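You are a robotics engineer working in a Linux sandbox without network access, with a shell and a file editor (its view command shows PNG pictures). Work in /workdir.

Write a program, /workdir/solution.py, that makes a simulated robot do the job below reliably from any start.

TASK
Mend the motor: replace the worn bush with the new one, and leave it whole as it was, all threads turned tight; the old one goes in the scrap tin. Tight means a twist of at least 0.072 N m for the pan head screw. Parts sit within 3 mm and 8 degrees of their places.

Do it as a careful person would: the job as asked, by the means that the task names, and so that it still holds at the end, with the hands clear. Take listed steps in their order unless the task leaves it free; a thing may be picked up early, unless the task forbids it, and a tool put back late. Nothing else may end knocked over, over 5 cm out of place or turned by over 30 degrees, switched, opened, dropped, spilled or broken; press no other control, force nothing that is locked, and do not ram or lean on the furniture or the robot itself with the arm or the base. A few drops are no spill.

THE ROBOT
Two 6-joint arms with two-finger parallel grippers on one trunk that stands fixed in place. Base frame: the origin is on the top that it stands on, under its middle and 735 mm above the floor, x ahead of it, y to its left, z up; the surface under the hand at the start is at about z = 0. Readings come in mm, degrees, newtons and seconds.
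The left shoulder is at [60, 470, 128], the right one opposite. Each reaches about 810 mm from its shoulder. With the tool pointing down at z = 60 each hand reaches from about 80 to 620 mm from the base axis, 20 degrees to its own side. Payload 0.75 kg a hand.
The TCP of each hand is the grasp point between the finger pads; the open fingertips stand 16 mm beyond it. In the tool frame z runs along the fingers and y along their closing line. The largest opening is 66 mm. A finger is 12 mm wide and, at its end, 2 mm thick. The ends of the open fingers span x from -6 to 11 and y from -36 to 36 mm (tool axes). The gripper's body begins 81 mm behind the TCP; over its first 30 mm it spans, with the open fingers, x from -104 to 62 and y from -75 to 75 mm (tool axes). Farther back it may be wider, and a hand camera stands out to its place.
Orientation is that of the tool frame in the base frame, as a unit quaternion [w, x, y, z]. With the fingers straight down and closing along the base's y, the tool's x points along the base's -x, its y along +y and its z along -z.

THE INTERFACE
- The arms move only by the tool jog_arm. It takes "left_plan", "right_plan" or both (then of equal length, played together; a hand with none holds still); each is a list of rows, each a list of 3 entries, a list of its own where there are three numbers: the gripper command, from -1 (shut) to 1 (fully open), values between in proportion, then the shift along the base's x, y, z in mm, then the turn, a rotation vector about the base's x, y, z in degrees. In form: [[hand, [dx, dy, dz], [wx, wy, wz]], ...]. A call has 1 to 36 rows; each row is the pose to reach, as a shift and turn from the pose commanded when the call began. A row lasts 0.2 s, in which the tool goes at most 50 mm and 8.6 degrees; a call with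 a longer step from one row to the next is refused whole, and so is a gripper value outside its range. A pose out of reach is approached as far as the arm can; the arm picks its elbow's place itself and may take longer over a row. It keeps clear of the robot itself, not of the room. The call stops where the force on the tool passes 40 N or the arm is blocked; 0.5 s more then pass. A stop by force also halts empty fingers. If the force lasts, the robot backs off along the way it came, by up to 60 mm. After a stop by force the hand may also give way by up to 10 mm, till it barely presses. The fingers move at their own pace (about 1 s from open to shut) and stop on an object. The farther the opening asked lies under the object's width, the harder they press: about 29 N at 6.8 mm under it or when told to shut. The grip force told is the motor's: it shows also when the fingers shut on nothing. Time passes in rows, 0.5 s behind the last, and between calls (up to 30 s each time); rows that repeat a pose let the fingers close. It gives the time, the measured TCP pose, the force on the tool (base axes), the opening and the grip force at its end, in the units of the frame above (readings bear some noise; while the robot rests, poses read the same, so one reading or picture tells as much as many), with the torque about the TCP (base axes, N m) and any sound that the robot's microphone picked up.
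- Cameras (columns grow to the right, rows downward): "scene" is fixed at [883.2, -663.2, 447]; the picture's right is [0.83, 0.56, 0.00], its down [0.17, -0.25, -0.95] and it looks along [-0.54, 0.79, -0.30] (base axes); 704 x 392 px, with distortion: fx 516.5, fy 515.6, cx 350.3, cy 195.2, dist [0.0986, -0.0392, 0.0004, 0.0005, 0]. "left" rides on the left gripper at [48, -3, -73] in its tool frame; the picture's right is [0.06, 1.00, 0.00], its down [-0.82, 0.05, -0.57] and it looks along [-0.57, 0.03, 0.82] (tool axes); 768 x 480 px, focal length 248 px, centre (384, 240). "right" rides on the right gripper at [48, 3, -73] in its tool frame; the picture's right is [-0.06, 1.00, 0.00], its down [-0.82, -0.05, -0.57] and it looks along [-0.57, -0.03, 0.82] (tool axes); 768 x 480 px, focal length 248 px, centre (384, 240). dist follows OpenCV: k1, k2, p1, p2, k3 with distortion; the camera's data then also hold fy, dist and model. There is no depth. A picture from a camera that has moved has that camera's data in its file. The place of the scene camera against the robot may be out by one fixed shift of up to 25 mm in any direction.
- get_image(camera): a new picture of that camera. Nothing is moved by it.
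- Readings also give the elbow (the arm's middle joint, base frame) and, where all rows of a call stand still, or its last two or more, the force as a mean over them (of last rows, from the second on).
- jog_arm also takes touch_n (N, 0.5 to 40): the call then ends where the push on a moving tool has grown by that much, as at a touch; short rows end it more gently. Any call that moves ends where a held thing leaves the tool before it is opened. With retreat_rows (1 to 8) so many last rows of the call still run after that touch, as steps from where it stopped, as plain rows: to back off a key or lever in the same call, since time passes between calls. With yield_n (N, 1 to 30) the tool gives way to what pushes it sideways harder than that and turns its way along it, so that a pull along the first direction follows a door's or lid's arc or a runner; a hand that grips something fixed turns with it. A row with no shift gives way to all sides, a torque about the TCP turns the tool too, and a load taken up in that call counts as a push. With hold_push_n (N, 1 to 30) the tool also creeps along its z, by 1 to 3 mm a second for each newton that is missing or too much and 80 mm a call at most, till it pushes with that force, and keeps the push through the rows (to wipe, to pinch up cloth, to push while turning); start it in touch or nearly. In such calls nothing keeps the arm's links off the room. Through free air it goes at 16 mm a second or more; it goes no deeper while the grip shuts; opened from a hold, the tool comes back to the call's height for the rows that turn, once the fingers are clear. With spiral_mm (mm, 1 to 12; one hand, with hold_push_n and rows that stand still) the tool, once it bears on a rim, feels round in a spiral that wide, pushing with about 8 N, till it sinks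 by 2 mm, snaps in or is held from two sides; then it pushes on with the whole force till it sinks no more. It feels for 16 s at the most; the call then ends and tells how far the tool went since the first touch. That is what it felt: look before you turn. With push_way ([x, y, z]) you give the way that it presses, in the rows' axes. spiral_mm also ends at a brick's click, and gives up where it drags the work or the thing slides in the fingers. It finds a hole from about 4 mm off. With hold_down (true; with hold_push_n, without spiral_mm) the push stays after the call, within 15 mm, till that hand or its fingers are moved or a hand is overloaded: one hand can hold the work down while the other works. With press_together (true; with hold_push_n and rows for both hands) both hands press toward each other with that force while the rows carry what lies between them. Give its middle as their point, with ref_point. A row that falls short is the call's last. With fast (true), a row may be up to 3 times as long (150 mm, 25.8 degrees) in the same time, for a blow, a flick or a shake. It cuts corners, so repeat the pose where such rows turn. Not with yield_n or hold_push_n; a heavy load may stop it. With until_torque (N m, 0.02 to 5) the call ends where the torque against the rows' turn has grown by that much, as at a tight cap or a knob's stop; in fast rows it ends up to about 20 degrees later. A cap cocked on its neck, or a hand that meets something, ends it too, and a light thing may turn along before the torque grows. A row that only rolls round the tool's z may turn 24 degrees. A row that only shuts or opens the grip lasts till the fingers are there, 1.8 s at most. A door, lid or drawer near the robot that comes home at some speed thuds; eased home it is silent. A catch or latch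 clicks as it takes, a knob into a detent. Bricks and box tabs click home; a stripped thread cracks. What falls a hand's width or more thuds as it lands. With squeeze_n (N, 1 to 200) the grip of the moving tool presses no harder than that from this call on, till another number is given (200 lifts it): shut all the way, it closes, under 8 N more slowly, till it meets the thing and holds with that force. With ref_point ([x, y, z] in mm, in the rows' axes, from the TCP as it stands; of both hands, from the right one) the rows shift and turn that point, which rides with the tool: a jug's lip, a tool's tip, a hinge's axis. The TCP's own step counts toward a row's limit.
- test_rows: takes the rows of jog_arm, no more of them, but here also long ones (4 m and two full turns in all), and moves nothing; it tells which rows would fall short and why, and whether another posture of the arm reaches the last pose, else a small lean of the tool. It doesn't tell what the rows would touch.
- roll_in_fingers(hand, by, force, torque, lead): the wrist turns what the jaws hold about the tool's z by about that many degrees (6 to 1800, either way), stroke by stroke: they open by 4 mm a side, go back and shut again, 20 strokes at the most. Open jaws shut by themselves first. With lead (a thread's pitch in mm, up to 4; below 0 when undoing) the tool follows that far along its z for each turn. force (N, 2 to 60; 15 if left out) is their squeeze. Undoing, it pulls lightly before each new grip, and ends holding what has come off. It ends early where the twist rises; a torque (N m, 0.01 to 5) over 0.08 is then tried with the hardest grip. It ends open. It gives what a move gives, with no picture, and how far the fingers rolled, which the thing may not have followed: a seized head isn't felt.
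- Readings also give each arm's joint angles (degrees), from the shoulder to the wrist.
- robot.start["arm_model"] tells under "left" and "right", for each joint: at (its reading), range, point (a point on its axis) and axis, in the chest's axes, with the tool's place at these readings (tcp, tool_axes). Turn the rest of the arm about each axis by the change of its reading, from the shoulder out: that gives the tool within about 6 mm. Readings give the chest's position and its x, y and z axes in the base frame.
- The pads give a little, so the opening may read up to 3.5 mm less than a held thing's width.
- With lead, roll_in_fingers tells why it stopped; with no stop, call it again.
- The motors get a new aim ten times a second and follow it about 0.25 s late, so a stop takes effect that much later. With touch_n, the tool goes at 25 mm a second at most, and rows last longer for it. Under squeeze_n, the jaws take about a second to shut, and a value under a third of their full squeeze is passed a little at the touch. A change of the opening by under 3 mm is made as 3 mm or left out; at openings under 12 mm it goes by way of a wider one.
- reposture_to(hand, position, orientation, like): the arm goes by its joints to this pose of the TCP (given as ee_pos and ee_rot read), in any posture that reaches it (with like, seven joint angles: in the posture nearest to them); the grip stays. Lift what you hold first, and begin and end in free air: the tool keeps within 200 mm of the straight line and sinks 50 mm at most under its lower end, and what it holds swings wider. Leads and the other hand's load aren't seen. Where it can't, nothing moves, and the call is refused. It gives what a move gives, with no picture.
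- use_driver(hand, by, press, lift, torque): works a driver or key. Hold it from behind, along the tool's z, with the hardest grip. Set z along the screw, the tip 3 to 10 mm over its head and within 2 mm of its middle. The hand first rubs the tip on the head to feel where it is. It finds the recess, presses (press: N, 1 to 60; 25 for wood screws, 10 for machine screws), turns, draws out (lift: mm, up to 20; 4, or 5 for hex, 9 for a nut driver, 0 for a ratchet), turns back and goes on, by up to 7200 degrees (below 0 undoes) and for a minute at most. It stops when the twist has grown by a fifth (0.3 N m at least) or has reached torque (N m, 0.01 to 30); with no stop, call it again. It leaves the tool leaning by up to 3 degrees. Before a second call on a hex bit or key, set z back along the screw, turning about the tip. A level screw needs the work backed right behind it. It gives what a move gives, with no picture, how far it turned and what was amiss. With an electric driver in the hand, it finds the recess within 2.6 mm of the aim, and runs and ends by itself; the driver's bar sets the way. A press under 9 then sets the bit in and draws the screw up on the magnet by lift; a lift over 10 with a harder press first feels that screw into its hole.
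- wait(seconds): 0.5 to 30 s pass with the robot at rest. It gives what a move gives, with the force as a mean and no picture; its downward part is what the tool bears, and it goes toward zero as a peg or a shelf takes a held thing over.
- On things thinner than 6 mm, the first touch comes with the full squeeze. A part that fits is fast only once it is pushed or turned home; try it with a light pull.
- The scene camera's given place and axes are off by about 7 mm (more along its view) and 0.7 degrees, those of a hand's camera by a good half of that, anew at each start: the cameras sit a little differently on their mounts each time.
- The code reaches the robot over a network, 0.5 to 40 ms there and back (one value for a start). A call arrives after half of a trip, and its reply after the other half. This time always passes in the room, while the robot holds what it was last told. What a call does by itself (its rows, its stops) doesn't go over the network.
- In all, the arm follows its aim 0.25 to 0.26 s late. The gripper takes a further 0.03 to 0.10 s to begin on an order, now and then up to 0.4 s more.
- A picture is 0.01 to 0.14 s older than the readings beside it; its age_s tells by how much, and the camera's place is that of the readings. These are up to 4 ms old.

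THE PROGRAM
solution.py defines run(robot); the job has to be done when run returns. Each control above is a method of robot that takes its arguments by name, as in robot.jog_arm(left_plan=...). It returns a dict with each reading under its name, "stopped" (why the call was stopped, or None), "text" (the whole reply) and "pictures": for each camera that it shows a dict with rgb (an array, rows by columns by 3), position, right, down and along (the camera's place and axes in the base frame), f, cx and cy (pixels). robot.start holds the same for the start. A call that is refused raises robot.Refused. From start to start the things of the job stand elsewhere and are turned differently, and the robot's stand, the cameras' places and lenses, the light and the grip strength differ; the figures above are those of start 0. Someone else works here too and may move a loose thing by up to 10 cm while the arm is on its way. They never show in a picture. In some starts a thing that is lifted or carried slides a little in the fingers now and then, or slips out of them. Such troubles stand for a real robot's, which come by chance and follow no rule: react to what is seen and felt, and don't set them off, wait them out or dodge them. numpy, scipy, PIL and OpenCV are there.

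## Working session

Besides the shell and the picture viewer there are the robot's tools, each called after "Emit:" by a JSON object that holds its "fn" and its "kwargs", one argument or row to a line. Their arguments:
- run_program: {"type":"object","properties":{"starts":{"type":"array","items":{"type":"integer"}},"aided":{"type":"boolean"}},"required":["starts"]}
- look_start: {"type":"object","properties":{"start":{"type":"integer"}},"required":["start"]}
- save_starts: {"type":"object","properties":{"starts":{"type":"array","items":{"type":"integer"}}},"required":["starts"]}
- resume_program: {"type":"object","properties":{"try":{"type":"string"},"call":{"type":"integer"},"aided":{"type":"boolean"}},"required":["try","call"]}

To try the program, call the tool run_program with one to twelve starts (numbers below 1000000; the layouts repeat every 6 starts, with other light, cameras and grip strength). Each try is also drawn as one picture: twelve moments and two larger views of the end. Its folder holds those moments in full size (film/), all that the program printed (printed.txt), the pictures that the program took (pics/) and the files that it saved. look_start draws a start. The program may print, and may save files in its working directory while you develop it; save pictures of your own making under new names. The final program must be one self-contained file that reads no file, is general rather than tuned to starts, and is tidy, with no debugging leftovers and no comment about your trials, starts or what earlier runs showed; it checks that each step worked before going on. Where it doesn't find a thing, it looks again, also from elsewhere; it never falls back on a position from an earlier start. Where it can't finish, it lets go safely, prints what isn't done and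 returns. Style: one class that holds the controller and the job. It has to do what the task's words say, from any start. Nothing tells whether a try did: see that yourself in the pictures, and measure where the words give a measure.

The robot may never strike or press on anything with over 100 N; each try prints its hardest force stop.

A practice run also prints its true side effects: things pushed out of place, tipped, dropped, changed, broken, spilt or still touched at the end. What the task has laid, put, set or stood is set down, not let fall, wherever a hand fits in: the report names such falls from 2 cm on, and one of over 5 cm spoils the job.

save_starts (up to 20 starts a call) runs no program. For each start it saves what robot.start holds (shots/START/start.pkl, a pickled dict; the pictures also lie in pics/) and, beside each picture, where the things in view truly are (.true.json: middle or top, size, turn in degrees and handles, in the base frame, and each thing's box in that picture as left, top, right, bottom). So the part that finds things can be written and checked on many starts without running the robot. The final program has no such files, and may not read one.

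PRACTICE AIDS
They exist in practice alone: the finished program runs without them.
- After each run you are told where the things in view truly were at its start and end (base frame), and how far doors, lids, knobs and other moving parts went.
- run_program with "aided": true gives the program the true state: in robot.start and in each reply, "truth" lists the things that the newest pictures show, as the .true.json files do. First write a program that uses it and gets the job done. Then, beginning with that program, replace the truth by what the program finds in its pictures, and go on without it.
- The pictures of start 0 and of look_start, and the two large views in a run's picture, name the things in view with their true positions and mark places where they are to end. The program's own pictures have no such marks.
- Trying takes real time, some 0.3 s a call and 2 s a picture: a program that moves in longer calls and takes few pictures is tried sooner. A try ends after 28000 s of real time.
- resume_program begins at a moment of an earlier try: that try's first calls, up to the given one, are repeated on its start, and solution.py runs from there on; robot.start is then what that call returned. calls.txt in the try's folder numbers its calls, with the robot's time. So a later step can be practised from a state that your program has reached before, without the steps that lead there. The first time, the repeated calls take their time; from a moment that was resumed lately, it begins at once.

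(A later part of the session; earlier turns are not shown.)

```bash
cd /workdir && wc -l dev/core.py && cat mk.sh && sed -n 1,420p dev/core.py
```

```text
1782 dev/core.py
#!/bin/bash
cd /workdir; cat dev/core.py dev/devtools.py dev/$1.py > solution.py; python3 -m py_compile solution.py
from collections import namedtuple
from contextlib import suppress

import cv2
import numpy as np
from scipy.ndimage import grey_closing, map_coordinates
from scipy.optimize import least_squares
from scipy.spatial.transform import Rotation

HANDS = ("left", "right")
JOINTS = [0, 1, 3, 4, 5, 6]
UP = np.array([0.0, 0.0, 1.0])
DOWN = np.diag([-1.0, 1.0, -1.0])
FULL_GAP = 66.0
FULL_SQUEEZE = 6.8
TIP = np.array([0.0, 0.0, 16.0])
PAD = np.array([3.0, 0.0, 16.0])
CORNER = np.array([8.5, 0.0, 16.0])
WRIST_TO_TCP = 199.7
MAX_REACH = 596.0
CAMERA_AT = {"left": np.array([47.6, -2.8, -72.6]), "right": np.array([47.8, 2.8, -72.5])}
CAMERA_TURN = {"left": (-28.05, -26.47, 83.61), "right": (-26.9, -28.52, 90.19)}
TIP_CORNERS_X = (8.5, -1.9)
TAP_SCATTER = np.array([0.03, 0.05, 0.1, 0.09, 0.14, 0.1])
SOFTNESS = np.array([0.0, 0.016, 0.012, 0.04, 0.04, 0.0])

BOARD_Z = 12.0
LOW_Z = 75.0
SAFE_Z = 195.0
POST_Z = 111.6
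CAP_Z = 115.0
SHAFT_Z = 162.0
CAP_HEIGHT = 41.0
CLEAR_Z = SHAFT_Z + 14
CAP_CLEAR_Z = SHAFT_Z + CAP_HEIGHT + 10
CAP_LEAN = 17.0
CAP_ROLL = -156.0
RING_LEAN = 18.0
SCREW_ANGLES = (225, 45, 315, 135)
SCREW_CIRCLE = 36.0
SCREW_LENGTH = 14.0
THREAD_LENGTH = 5.0
PITCH = 0.8
STROKE_LOSS = 10.0
THREAD_TURN = THREAD_LENGTH / PITCH * 360
# A torque stop goes by what exceeds the wrist's friction: at FIRM the true twist has already passed TIGHT.
# The strokes that follow aim for TIGHT as told by the stop itself, which is close to what the fingers can hold.
FIRM = 0.05
TIGHT = 0.072
TIN_SIZE = (90.0, 110.0)
TIN_RIM_Z = 32.0
TIN_FLOOR_Z = 16.0

LOOKOUTS = ((410, -70), (400, -150), (350, -20), (480, -130), (420, -260), (330, -120))
SEARCH_SHIFTS = ((0, 0), (-50, 60), (-50, -60), (50, 0), (10, 120), (10, -120))
# Places of the fingertips for calibration: short of the cap, height over it, lean and roll.
CAP_VIEWS = {"right": ((10, 80, 14, 0), (10, 70, 12, 75), (25, 68, 8, 150), (0, 68, 17, 160), (10, 70, 20, 75),
                       (10, 70, 14, -60), (-10, 70, 30, 0), (110, 70, 25, 0), (25, 68, 8, -20)),
             "left": ((20, 80, 14, 0), (20, 70, 12, 75), (50, 68, 8, 150), (20, 70, 14, -60), (10, 70, 33, 0), (140, 70, 25, 0))}

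# hold: height of the fingertips over the foot; opening: the gap at which they pass it, and pass between the posts;
# seat: height of the foot in the motor; lead: height of the first narrow bore over the foot;
# tint: logarithms of the wall's red/green, green/blue and brightness against the board's;
# mouth: the bore at the foot, if the two ends differ.
Ring = namedtuple("Ring", "name radius bore height hold opening soft seat lead tint mouth", defaults=[None] * 7)
SLINGER = Ring("oil slinger", 10.0, 4.5, 8.0, 3.4, 35.0, True, 110.0, 0.0, (0.6, -0.1, -0.88))
RETAINER = Ring("bush retainer", 14.4, 5.0, 30.0, 15.0, 38.0, False, 80.0, 28.0, (0.02, 0.04, -0.35), 12.5)
FELT = Ring("felt ring", 11.0, 4.5, 8.0, 2.8, 36.0, True, 100.0, 0.0, (0.01, 0.21, -0.55))
WORN_BUSH = Ring("worn bush", 8.0, 4.6, 20.0, 12.0, 31.0, False, 80.0, 0.0, (0.08, 0.07, -0.95))
NEW_BUSH = Ring("new bush", 8.0, 4.4, 20.0, 12.0, 31.0, False, 80.0, 0.0, (0.19, 0.39, -0.6))
BOSS = Ring("cap's boss", 15.75, 12.5, 18.0, 10.0, 47.0)
SCREW_HEAD = Ring("screw", 4.4, 3.0, 3.5, 0.0, 17.0)
SCREW_SHANK = SCREW_HEAD._replace(opening=13.0)
SCREW_ENDS = SCREW_HEAD._replace(radius=9.0, opening=26.0)
SCREW_GRIPS = (SCREW_HEAD, SCREW_SHANK, SCREW_ENDS)
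TINT_SPREAD = (0.24, 0.22, 0.55)

# Where the parts are laid out, from the motor's axis. Both arms reach the bushes' place.
HAND_OVER = (-95, 95)
LAYOUT = {BOSS: (70, -272), SLINGER: (-55, -150), RETAINER: (-45, -215), FELT: (-55, -280),
          WORN_BUSH: HAND_OVER, NEW_BUSH: HAND_OVER}
# Each hand's free place for turning a fallen thing, and the way along which the tool has room to slant there.
STAGE = {"right": (120, -145), "left": (0, 190)}
STAGE_HEADING = -6.0

# A thing in the fingers, in the tool's frame.
Held = namedtuple("Held", "ring foot axis")
Cap = namedtuple("Cap", "top axes")


def turn(vector):
    """Rotation matrix of a rotation vector in degrees."""
    return cv2.Rodrigues(np.radians(np.asarray(vector, float)))[0]


def turn_of(matrix):
    """Rotation vector in degrees of a rotation matrix."""
    return Rotation.from_matrix(matrix).as_rotvec(degrees=True)


def about_z(angle):
    return turn([0, 0, angle])


def unit(vector):
    vector = np.asarray(vector, float)
    return vector / np.linalg.norm(vector, axis=-1, keepdims=True)


def polar(radius, angle, z=0.0):
    angle = np.radians(angle)
    return np.stack(np.broadcast_arrays(radius * np.cos(angle), radius * np.sin(angle), z), -1).astype(float)


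def bearing(vector):
    return float(np.degrees(np.arctan2(vector[1], vector[0])))


def wrap(angle, period=360.0):
    return (angle + period / 2) % period - period / 2


def leaning(heading, lean, roll=0.0):
    """Tool axes that lean toward a heading; at roll 0 the camera is behind the fingers."""
    return about_z(heading) @ turn([0, -lean, 0]) @ DOWN @ about_z(roll)


def level_grid(reach, step):
    steps = np.arange(-reach, reach + step / 2, step)
    return np.stack(np.meshgrid(steps, steps, [0.0]), -1)[:, :, 0]


def sample(image, pixels):
    return map_coordinates(image, [pixels[..., 1], pixels[..., 0]], order=1, mode="nearest")


def project(view, points):
    local = (np.asarray(points, float) - view["at"]) @ view["axes"]
    return local[..., :2] / np.maximum(local[..., 2:], 1e-3) * view["f"] + view["centre"]


def in_sight(view, points):
    return (np.abs(project(view, points) - view["centre"]) < view["centre"]).all(-1)


def rays(view, pixels):
    flat = (np.asarray(pixels, float) - view["centre"]) / view["f"]
    return np.concatenate([flat, np.ones_like(flat[..., :1])], -1) @ view["axes"].T


def on_level(view, pixels, z):
    ray = rays(view, pixels)
    return view["at"] + ray * (z - view["at"][2]) / np.minimum(ray[..., 2:], -1e-6)


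def colours(image, pixels):
    flat = pixels.reshape(-1, pixels.shape[-2], 2).astype(np.float32)
    return cv2.remap(image, flat, None, cv2.INTER_LINEAR, borderMode=cv2.BORDER_REPLICATE).reshape(*pixels.shape[:-1], 3)


def tones(view, points):
    """Logarithms of the colours seen at points."""
    return np.log(colours(view["rgb"], project(view, points)) + 25)


def hue(tone):
    return tone - tone.mean(-1, keepdims=True)


def contrast(image, pixels, steps):
    first, second = colours(image, pixels + steps), colours(image, pixels - steps)
    return np.linalg.norm(first - second, axis=-1), (first + second).mean(-1) / 2 + 25


def ring_outline(view, ring, foot, axis=UP, swell=0.0):
    """Pixels along a ring's visible edges, and the normals there. Takes many places at once."""
    foot = np.asarray(foot, float)[..., None, :]
    sight = view["at"] - foot
    near = unit(sight - (sight @ axis)[..., None] * axis)
    angle = np.radians(np.r_[0:360:15, 0:360:22.5, -60:61:15, [-87, 87] * 3])[:, None]
    radius = np.repeat([ring.radius + swell, ring.bore, ring.radius + swell], [24, 16, 15])[:, None]
    height = np.repeat([1, 0, 0.25, 0.5, 0.75], [40, 9, 2, 2, 2])[:, None] * ring.height
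    outward = np.cos(angle) * near + np.sin(angle) * np.cross(axis, near)
    points = foot + radius * outward + height * axis
    along = np.cross(axis, outward)
    along[..., -6:, :] = axis
    pixels = project(view, points)
    return pixels, unit(project(view, points + 0.1 * along) - pixels + 1e-9)[..., ::-1] * [-1, 1]


def outline_score(image, view, ring, feet, axis=UP):
    """How well a ring's outline lies on the picture's edges, for each of many places."""
    pixels, normals = ring_outline(view, ring, feet, axis)
    across, level = contrast(image, pixels, 1.5 * normals)
    along, _ = contrast(image, pixels, 1.5 * normals[..., ::-1] * [-1, 1])
    return np.sqrt(np.clip((across - 1.5 * along) / level, 0, 0.8)).mean(1)


def match_screw(points, evidence):
    """Lays a screw's shape over evidence (-1 to 1) that was sampled every half millimetre on a level grid.
    Gives the best score, the place of the head on the grid's level and the way from the tip to the head."""
    (along, across), best = np.moveaxis(level_grid(20, 0.5), -1, 0)[:2], (-np.inf,)
    ways = unit([points[0, 1] - points[0, 0], points[1, 0] - points[0, 0]])
    for cos, sin, _ in polar(1, np.arange(0, 360, 4)):
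        back, side = -along * cos - across * sin, np.abs(across * cos - along * sin)
        shape = np.uint8((back > -2.2) & (back < 16) & (side < np.where(back < 2.2, 4.5, 2.5)))
        band = cv2.dilate(shape, np.ones((11, 11))) - cv2.dilate(shape, np.ones((3, 3)))
        score = (cv2.filter2D(np.float32(evidence), -1, np.float32(shape))
                 - cv2.filter2D(np.float32(evidence.clip(0)), -1, np.float32(band)) / 2) / shape.sum()
        best = max(best, (score.max(), np.unravel_index(score.argmax(), score.shape), (cos, sin) @ ways), key=lambda entry: entry[0])
    score, cell, axis = best
    return score, points[cell], axis


VENTS = np.concatenate([
    polar(radius, sector + (np.arange(count) - (count - 1) / 2) * pitch)
    for sector in (0, 90, 180, 270)
    for radius, pitch, count in ((24.5, 22.0, 3), (34.0, 15.4, 4), (43.5, 13.0, 5))])
# Points on the open motor, from the foot of its axis: the shaft, the posts, the body and its box.
MOTOR_OUTLINE = np.concatenate([polar(0, 0, [130, SHAFT_Z]), polar(45, np.arange(45, 360, 90), POST_Z),
                                polar(48, np.arange(0, 360, 20), 75), polar(80, [165, 180, 195], 60)])


class Unfinished(Exception):
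    """The job cannot go on."""


class Stopped(Unfinished):
    """A move through free air ended early."""


class Slipped(Unfinished):
    """A thing has left the fingers."""


class MotorRepair:
    def __init__(self, robot):
        self.robot = robot
        self.chain, self.shoulder = {}, {}
        chest = np.array(robot.start["chest position"], float)
        for hand in HANDS:
            model = robot.start["arm_model"][hand]
            left, _, right = np.linalg.svd(np.array(model["tool_axes"]).T)
            self.chain[hand] = dict(
                zero=np.array(model["at"])[JOINTS], limits=np.array(model["range"])[JOINTS],
                points=np.array(model["point"])[JOINTS] + chest, axes=unit(np.array(model["axis"])[JOINTS]),
                tcp=np.array(model["tcp"]) + chest, tool=left @ right)
            self.shoulder[hand] = self.chain[hand]["points"][1]
        self.joints, self.reading, self.snaps = {}, None, 0
        self.note(robot.start)
        self.aim = {hand: self.joints[hand] + self.band(hand, self.joints[hand]).mean(0) for hand in HANDS}
        self.band_shift = {hand: np.zeros((2, 6)) for hand in HANDS}
        self.grip = {hand: 1.0 for hand in HANDS}
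        self.errors = {hand: np.zeros(12) for hand in HANDS}
        self.load = {hand: None for hand in HANDS}
        self.motor, self.places, self.wood = None, {}, {}
        self.plain_head, self.screws_may_hold = None, False

    def log(self, *a):
        pass

    # ---------------------------------------------------------------- kinematics

    def forward(self, hand, joints):
        """TCP position, tool axes and Jacobian (mm and degrees per degree) at these joint angles."""
        chain = self.chain[hand]
        axes, shift, points, lines = np.eye(3), np.zeros(3), [], []
        for point, axis, angle in zip(chain["points"], chain["axes"], joints - chain["zero"]):
            points.append(axes @ point + shift)
            lines.append(axes @ axis)
            axes = axes @ turn(axis * angle)
            shift = points[-1] - axes @ point
        position = axes @ chain["tcp"] + shift
        lines = np.array(lines)
        jacobian = np.vstack([np.radians(np.cross(lines, position - np.array(points))).T, lines.T])
        return position, axes @ chain["tool"], jacobian

    def inverse(self, hand, position, axes, joints):
        limits = self.chain[hand]["limits"] + [[4, -4]] * 6
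        limits[2, 0] = 19.0
        weight = np.array([1, 1, 1, 3, 3, 3.0])
        for _ in range(60):
            now, now_axes, jacobian = self.forward(hand, joints)
            miss = np.r_[position - now, turn_of(axes @ now_axes.T)] * weight
            if np.linalg.norm(miss) < 0.01:
                break
            jacobian = jacobian * weight[:, None]
            step = np.linalg.solve(jacobian.T @ jacobian + 0.003 * np.eye(6), jacobian.T @ miss)
            joints = np.clip(joints + step * min(1, 10 / np.abs(step).max()), limits[:, 0], limits[:, 1])
        return joints, np.linalg.norm(miss)

    def note(self, reply):
        """Keeps a reply, and the joint angles that fit its coarse angles and its finer pose best."""
        self.reading = reply
        self.snaps += "snap" in reply.get("text", "").partition("heard:")[2]
        for hand in HANDS:
            coarse = np.array(reply[hand + "_joint angles"], float)[JOINTS]
            position, axes, jacobian = self.forward(hand, coarse)
            read_axes = Rotation.from_quat(np.roll(reply[hand + "_ee_rot"], -1)).as_matrix()
            miss = np.r_[reply[hand + "_ee_pos"] - position, turn_of(read_axes @ axes.T)]
            weight = np.array([10, 10, 10, 15, 15, 15.0])
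            self.joints[hand] = coarse + np.linalg.lstsq(
                np.vstack([jacobian * weight[:, None], 25 * np.eye(6)]), np.r_[miss * weight, np.zeros(6)], rcond=None)[0]
        return reply

    def pose(self, hand, point=TIP):
        """Where a point of the tool truly is, and the tool's true axes."""
        position, axes, _ = self.forward(hand, self.joints[hand] + self.errors[hand][:6])
        return position + axes @ point, axes

    def gap(self, hand):
        return self.reading[hand + "_finger_gap"]

    def attitude(self, hand, place, lean=0.0, roll=0.0):
        """Tool axes that lean away from the shoulder; at roll 0 the camera is on the shoulder's side."""
        return leaning(bearing(place - self.shoulder[hand]), lean, roll)

    def facing_out(self, hand, place, lean):
        """Tool axes with the camera on the far side and the closing line level."""
        return leaning(bearing(place - self.shoulder[hand]) - 180 - CAP_ROLL, lean, 180)

    def least_lean(self, hand, place, reach=MAX_REACH):
        """The least lean with which the fingertips reach this place."""
        way = place - self.shoulder[hand]
        leans = np.arange(0.0, 70.0, 0.25)
        tool = polar(WRIST_TO_TCP + TIP[2], leans)
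        return leans[np.argmax(np.hypot(np.linalg.norm(way[:2]) - tool[:, 1], way[2] + tool[:, 0]) <= reach)]

    # ---------------------------------------------------------------- motion

    def band(self, hand, joints):
        """How far each joint's aim leads it when it creeps down (row 0) or up (row 1) against friction."""
        position, axes, _ = self.forward(hand, joints)
        load = np.linalg.norm((position - WRIST_TO_TCP * axes[:, 2] - self.shoulder[hand])[:2]) - 400
        return np.array([[-0.25, -1.52 - 0.0058 * load, -1.05, -0.2, -0.3, -0.3],
                         [0.28, -0.32 - 0.0015 * load, 0.05, 0.2, 0.15, 0.35]])

    def send(self, hand, aims, gaps=None, **options):
        """Plays a list of joint aims, and of finger openings if given, as rows of jog_arm. Tells whether all ran."""
        plan, last = [], self.aim[hand]
        for aim, gap in zip(aims, gaps or [None] * len(aims)):
            (before, before_axes, _), (after, after_axes, _) = self.forward(hand, last), self.forward(hand, aim)
            only_rolls = np.array_equal(aim[:5], last[:5])
            swing = np.linalg.norm(turn_of(after_axes @ before_axes.T)) / (23.5 if only_rolls else 8.2)
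            count = int(max(np.linalg.norm(after - before) / 45, swing)) + 1
            plan += [(way, gap) for way in np.linspace(last, aim, count + 1)[1:]]
            last = aim
        for first in range(0, len(plan), 36):
            start, start_axes, _ = self.forward(hand, self.aim[hand])
            rows = []
            for aim, gap in plan[first:first + 36]:
                position, axes, _ = self.forward(hand, aim)
                if gap is not None:
                    self.grip[hand] = float(np.clip(2 * gap / FULL_GAP - 1, -1, 1))
                rows.append([self.grip[hand], (position - start).tolist(), turn_of(axes @ start_axes.T).tolist()])
            reply = self.note(self.robot.jog_arm(**{hand + "_plan": rows}, **options))
            self.aim[hand] = aim
            if reply["stopped"]:
                self.log("STOP", reply["stopped"])
                self.hold_here(hand)
            self.check_loads(hand if "left the tool" in (reply["stopped"] or "") else None)
            if reply["stopped"]:
                return False
        return True

    def check_loads(self, emptied):
        """If a hand has lost its load, takes it clear with the fingers nearly shut and breaks off what is being done."""
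        for hand, ring in self.load.items():
            if ring and (hand == emptied or not self.holds(hand, ring)):
                self.log("SLIPPED", ring.name, self.pose(hand)[0], self.gap(hand))
                self.let_go(hand, self.gap(hand) + 7)
                raise Slipped(f"the {ring.name} slipped out of the fingers")

    def hold_here(self, hand):
        """Gives the arm an absolute aim that holds it where it stands, after the robot moved the aim by itself."""
        self.band_shift[hand][:] = 0
        self.aim[hand] = self.joints[hand] + self.band(hand, self.joints[hand]).mean(0)
        self.fix_aim(hand)

    def fix_aim(self, hand):
        position, axes, _ = self.forward(hand, self.aim[hand])
        try:
            self.note(self.robot.reposture_to(hand=hand, position=position.tolist(),
                                              orientation=np.roll(Rotation.from_matrix(axes).as_quat(), 1).tolist()))
        except self.robot.Refused as refusal:
            self.log("REFUSED", refusal)
            self.aim[hand] = self.joints[hand].copy()

    def learn_band(self, hand, before, heading):
        """Updates the friction band from how the joints followed a move through free air."""
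        joints = self.joints[hand]
        lead = self.aim[hand] - joints - self.band(hand, joints)
        shift = self.band_shift[hand]
        for j in range(6):
            if heading[j]:
                side = int(heading[j] > 0)
                if (joints[j] - before[j]) * heading[j] > 0.5:
                    shift[:, j] += 0.4 * np.clip(lead[side, j] - shift[side, j], -1, 1)

    def follow(self, hand, poses, point=TIP, free=True):
        """Carries a point of the tool through poses, with the aim leading each joint by its friction.
        A free move is one that should touch nothing."""
        offsets = self.errors[hand][:6]
        before = joints = self.joints[hand]
        lead = self.aim[hand] - joints
        anchor, heading, aims = joints.copy(), np.zeros(6), []
        for index, (place, axes) in enumerate(poses, 1):
            joints, miss = self.inverse(hand, place - axes @ point, axes, joints + offsets)
            joints = joints - offsets
            if miss > (2 if index == len(poses) else 25):
                raise Unfinished(f"a place is out of the {hand} arm's reach")
            moving = np.abs(joints - anchor) > 0.08
            heading[moving] = np.sign(joints - anchor)[moving]
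            anchor[moving] = joints[moving]
            band = self.band(hand, joints) + self.band_shift[hand]
            lead = np.where(heading > 0, band[1], np.where(heading < 0, band[0], lead))
            aims.append(joints + lead)
        done = self.send(hand, aims)
        if free and not done:
            raise Stopped(f"the {hand} arm was stopped on its way")
```

```bash
cd /workdir; ls; ls dev
```

```text
L
__pycache__
dev
mk.sh
pics
runs
shots
solution.py
start0
__pycache__
an1.py
an10.py
an11.py
an12.py
an13.py
an14.py
an15.py
an16.py
an17.py
an18.py
an19.py
an2.py
an20.py
an21.py
an22.py
an23.py
an24.py
an3.py
an30.py
an31.py
an32.py
an33.py
an34.py
an35.py
an36.py
an37.py
an38.py
an39.py
an4.py
an40.py
an41.py
an42.py
an43.py
an44.py
an45.py
an46.py
an47.py
an5.py
an6.py
an7.py
an8.py
an9.py
base0.py
base1.py
core.py
core_v1.py
core_v10.py
core_v11.py
core_v12.py
core_v2.py
core_v3.py
core_v4.py
core_v5.py
core_v6.py
core_v7.py
core_v8.py
core_v8b.py
core_v9a.py
core_v9b.py
devtools.py
exp1.py
exp10.py
exp11.py
exp12.py
exp13.py
exp14.py
exp15.py
exp16.py
exp17.py
exp18.py
exp19.py
exp2.py
exp20.py
exp21.py
exp22.py
exp23.py
exp24.py
exp25.py
exp26.py
exp27.py
exp28.py
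exp29.py
exp3.py
exp30.py
exp31.py
exp32.py
exp33.py
exp34.py
exp35.py
exp36.py
exp37.py
exp38.py
exp39.py
exp4.py
exp5.py
exp6.py
exp7.py
exp8.py
exp9.py
full.py
kin.py
view.py
vis.py
```

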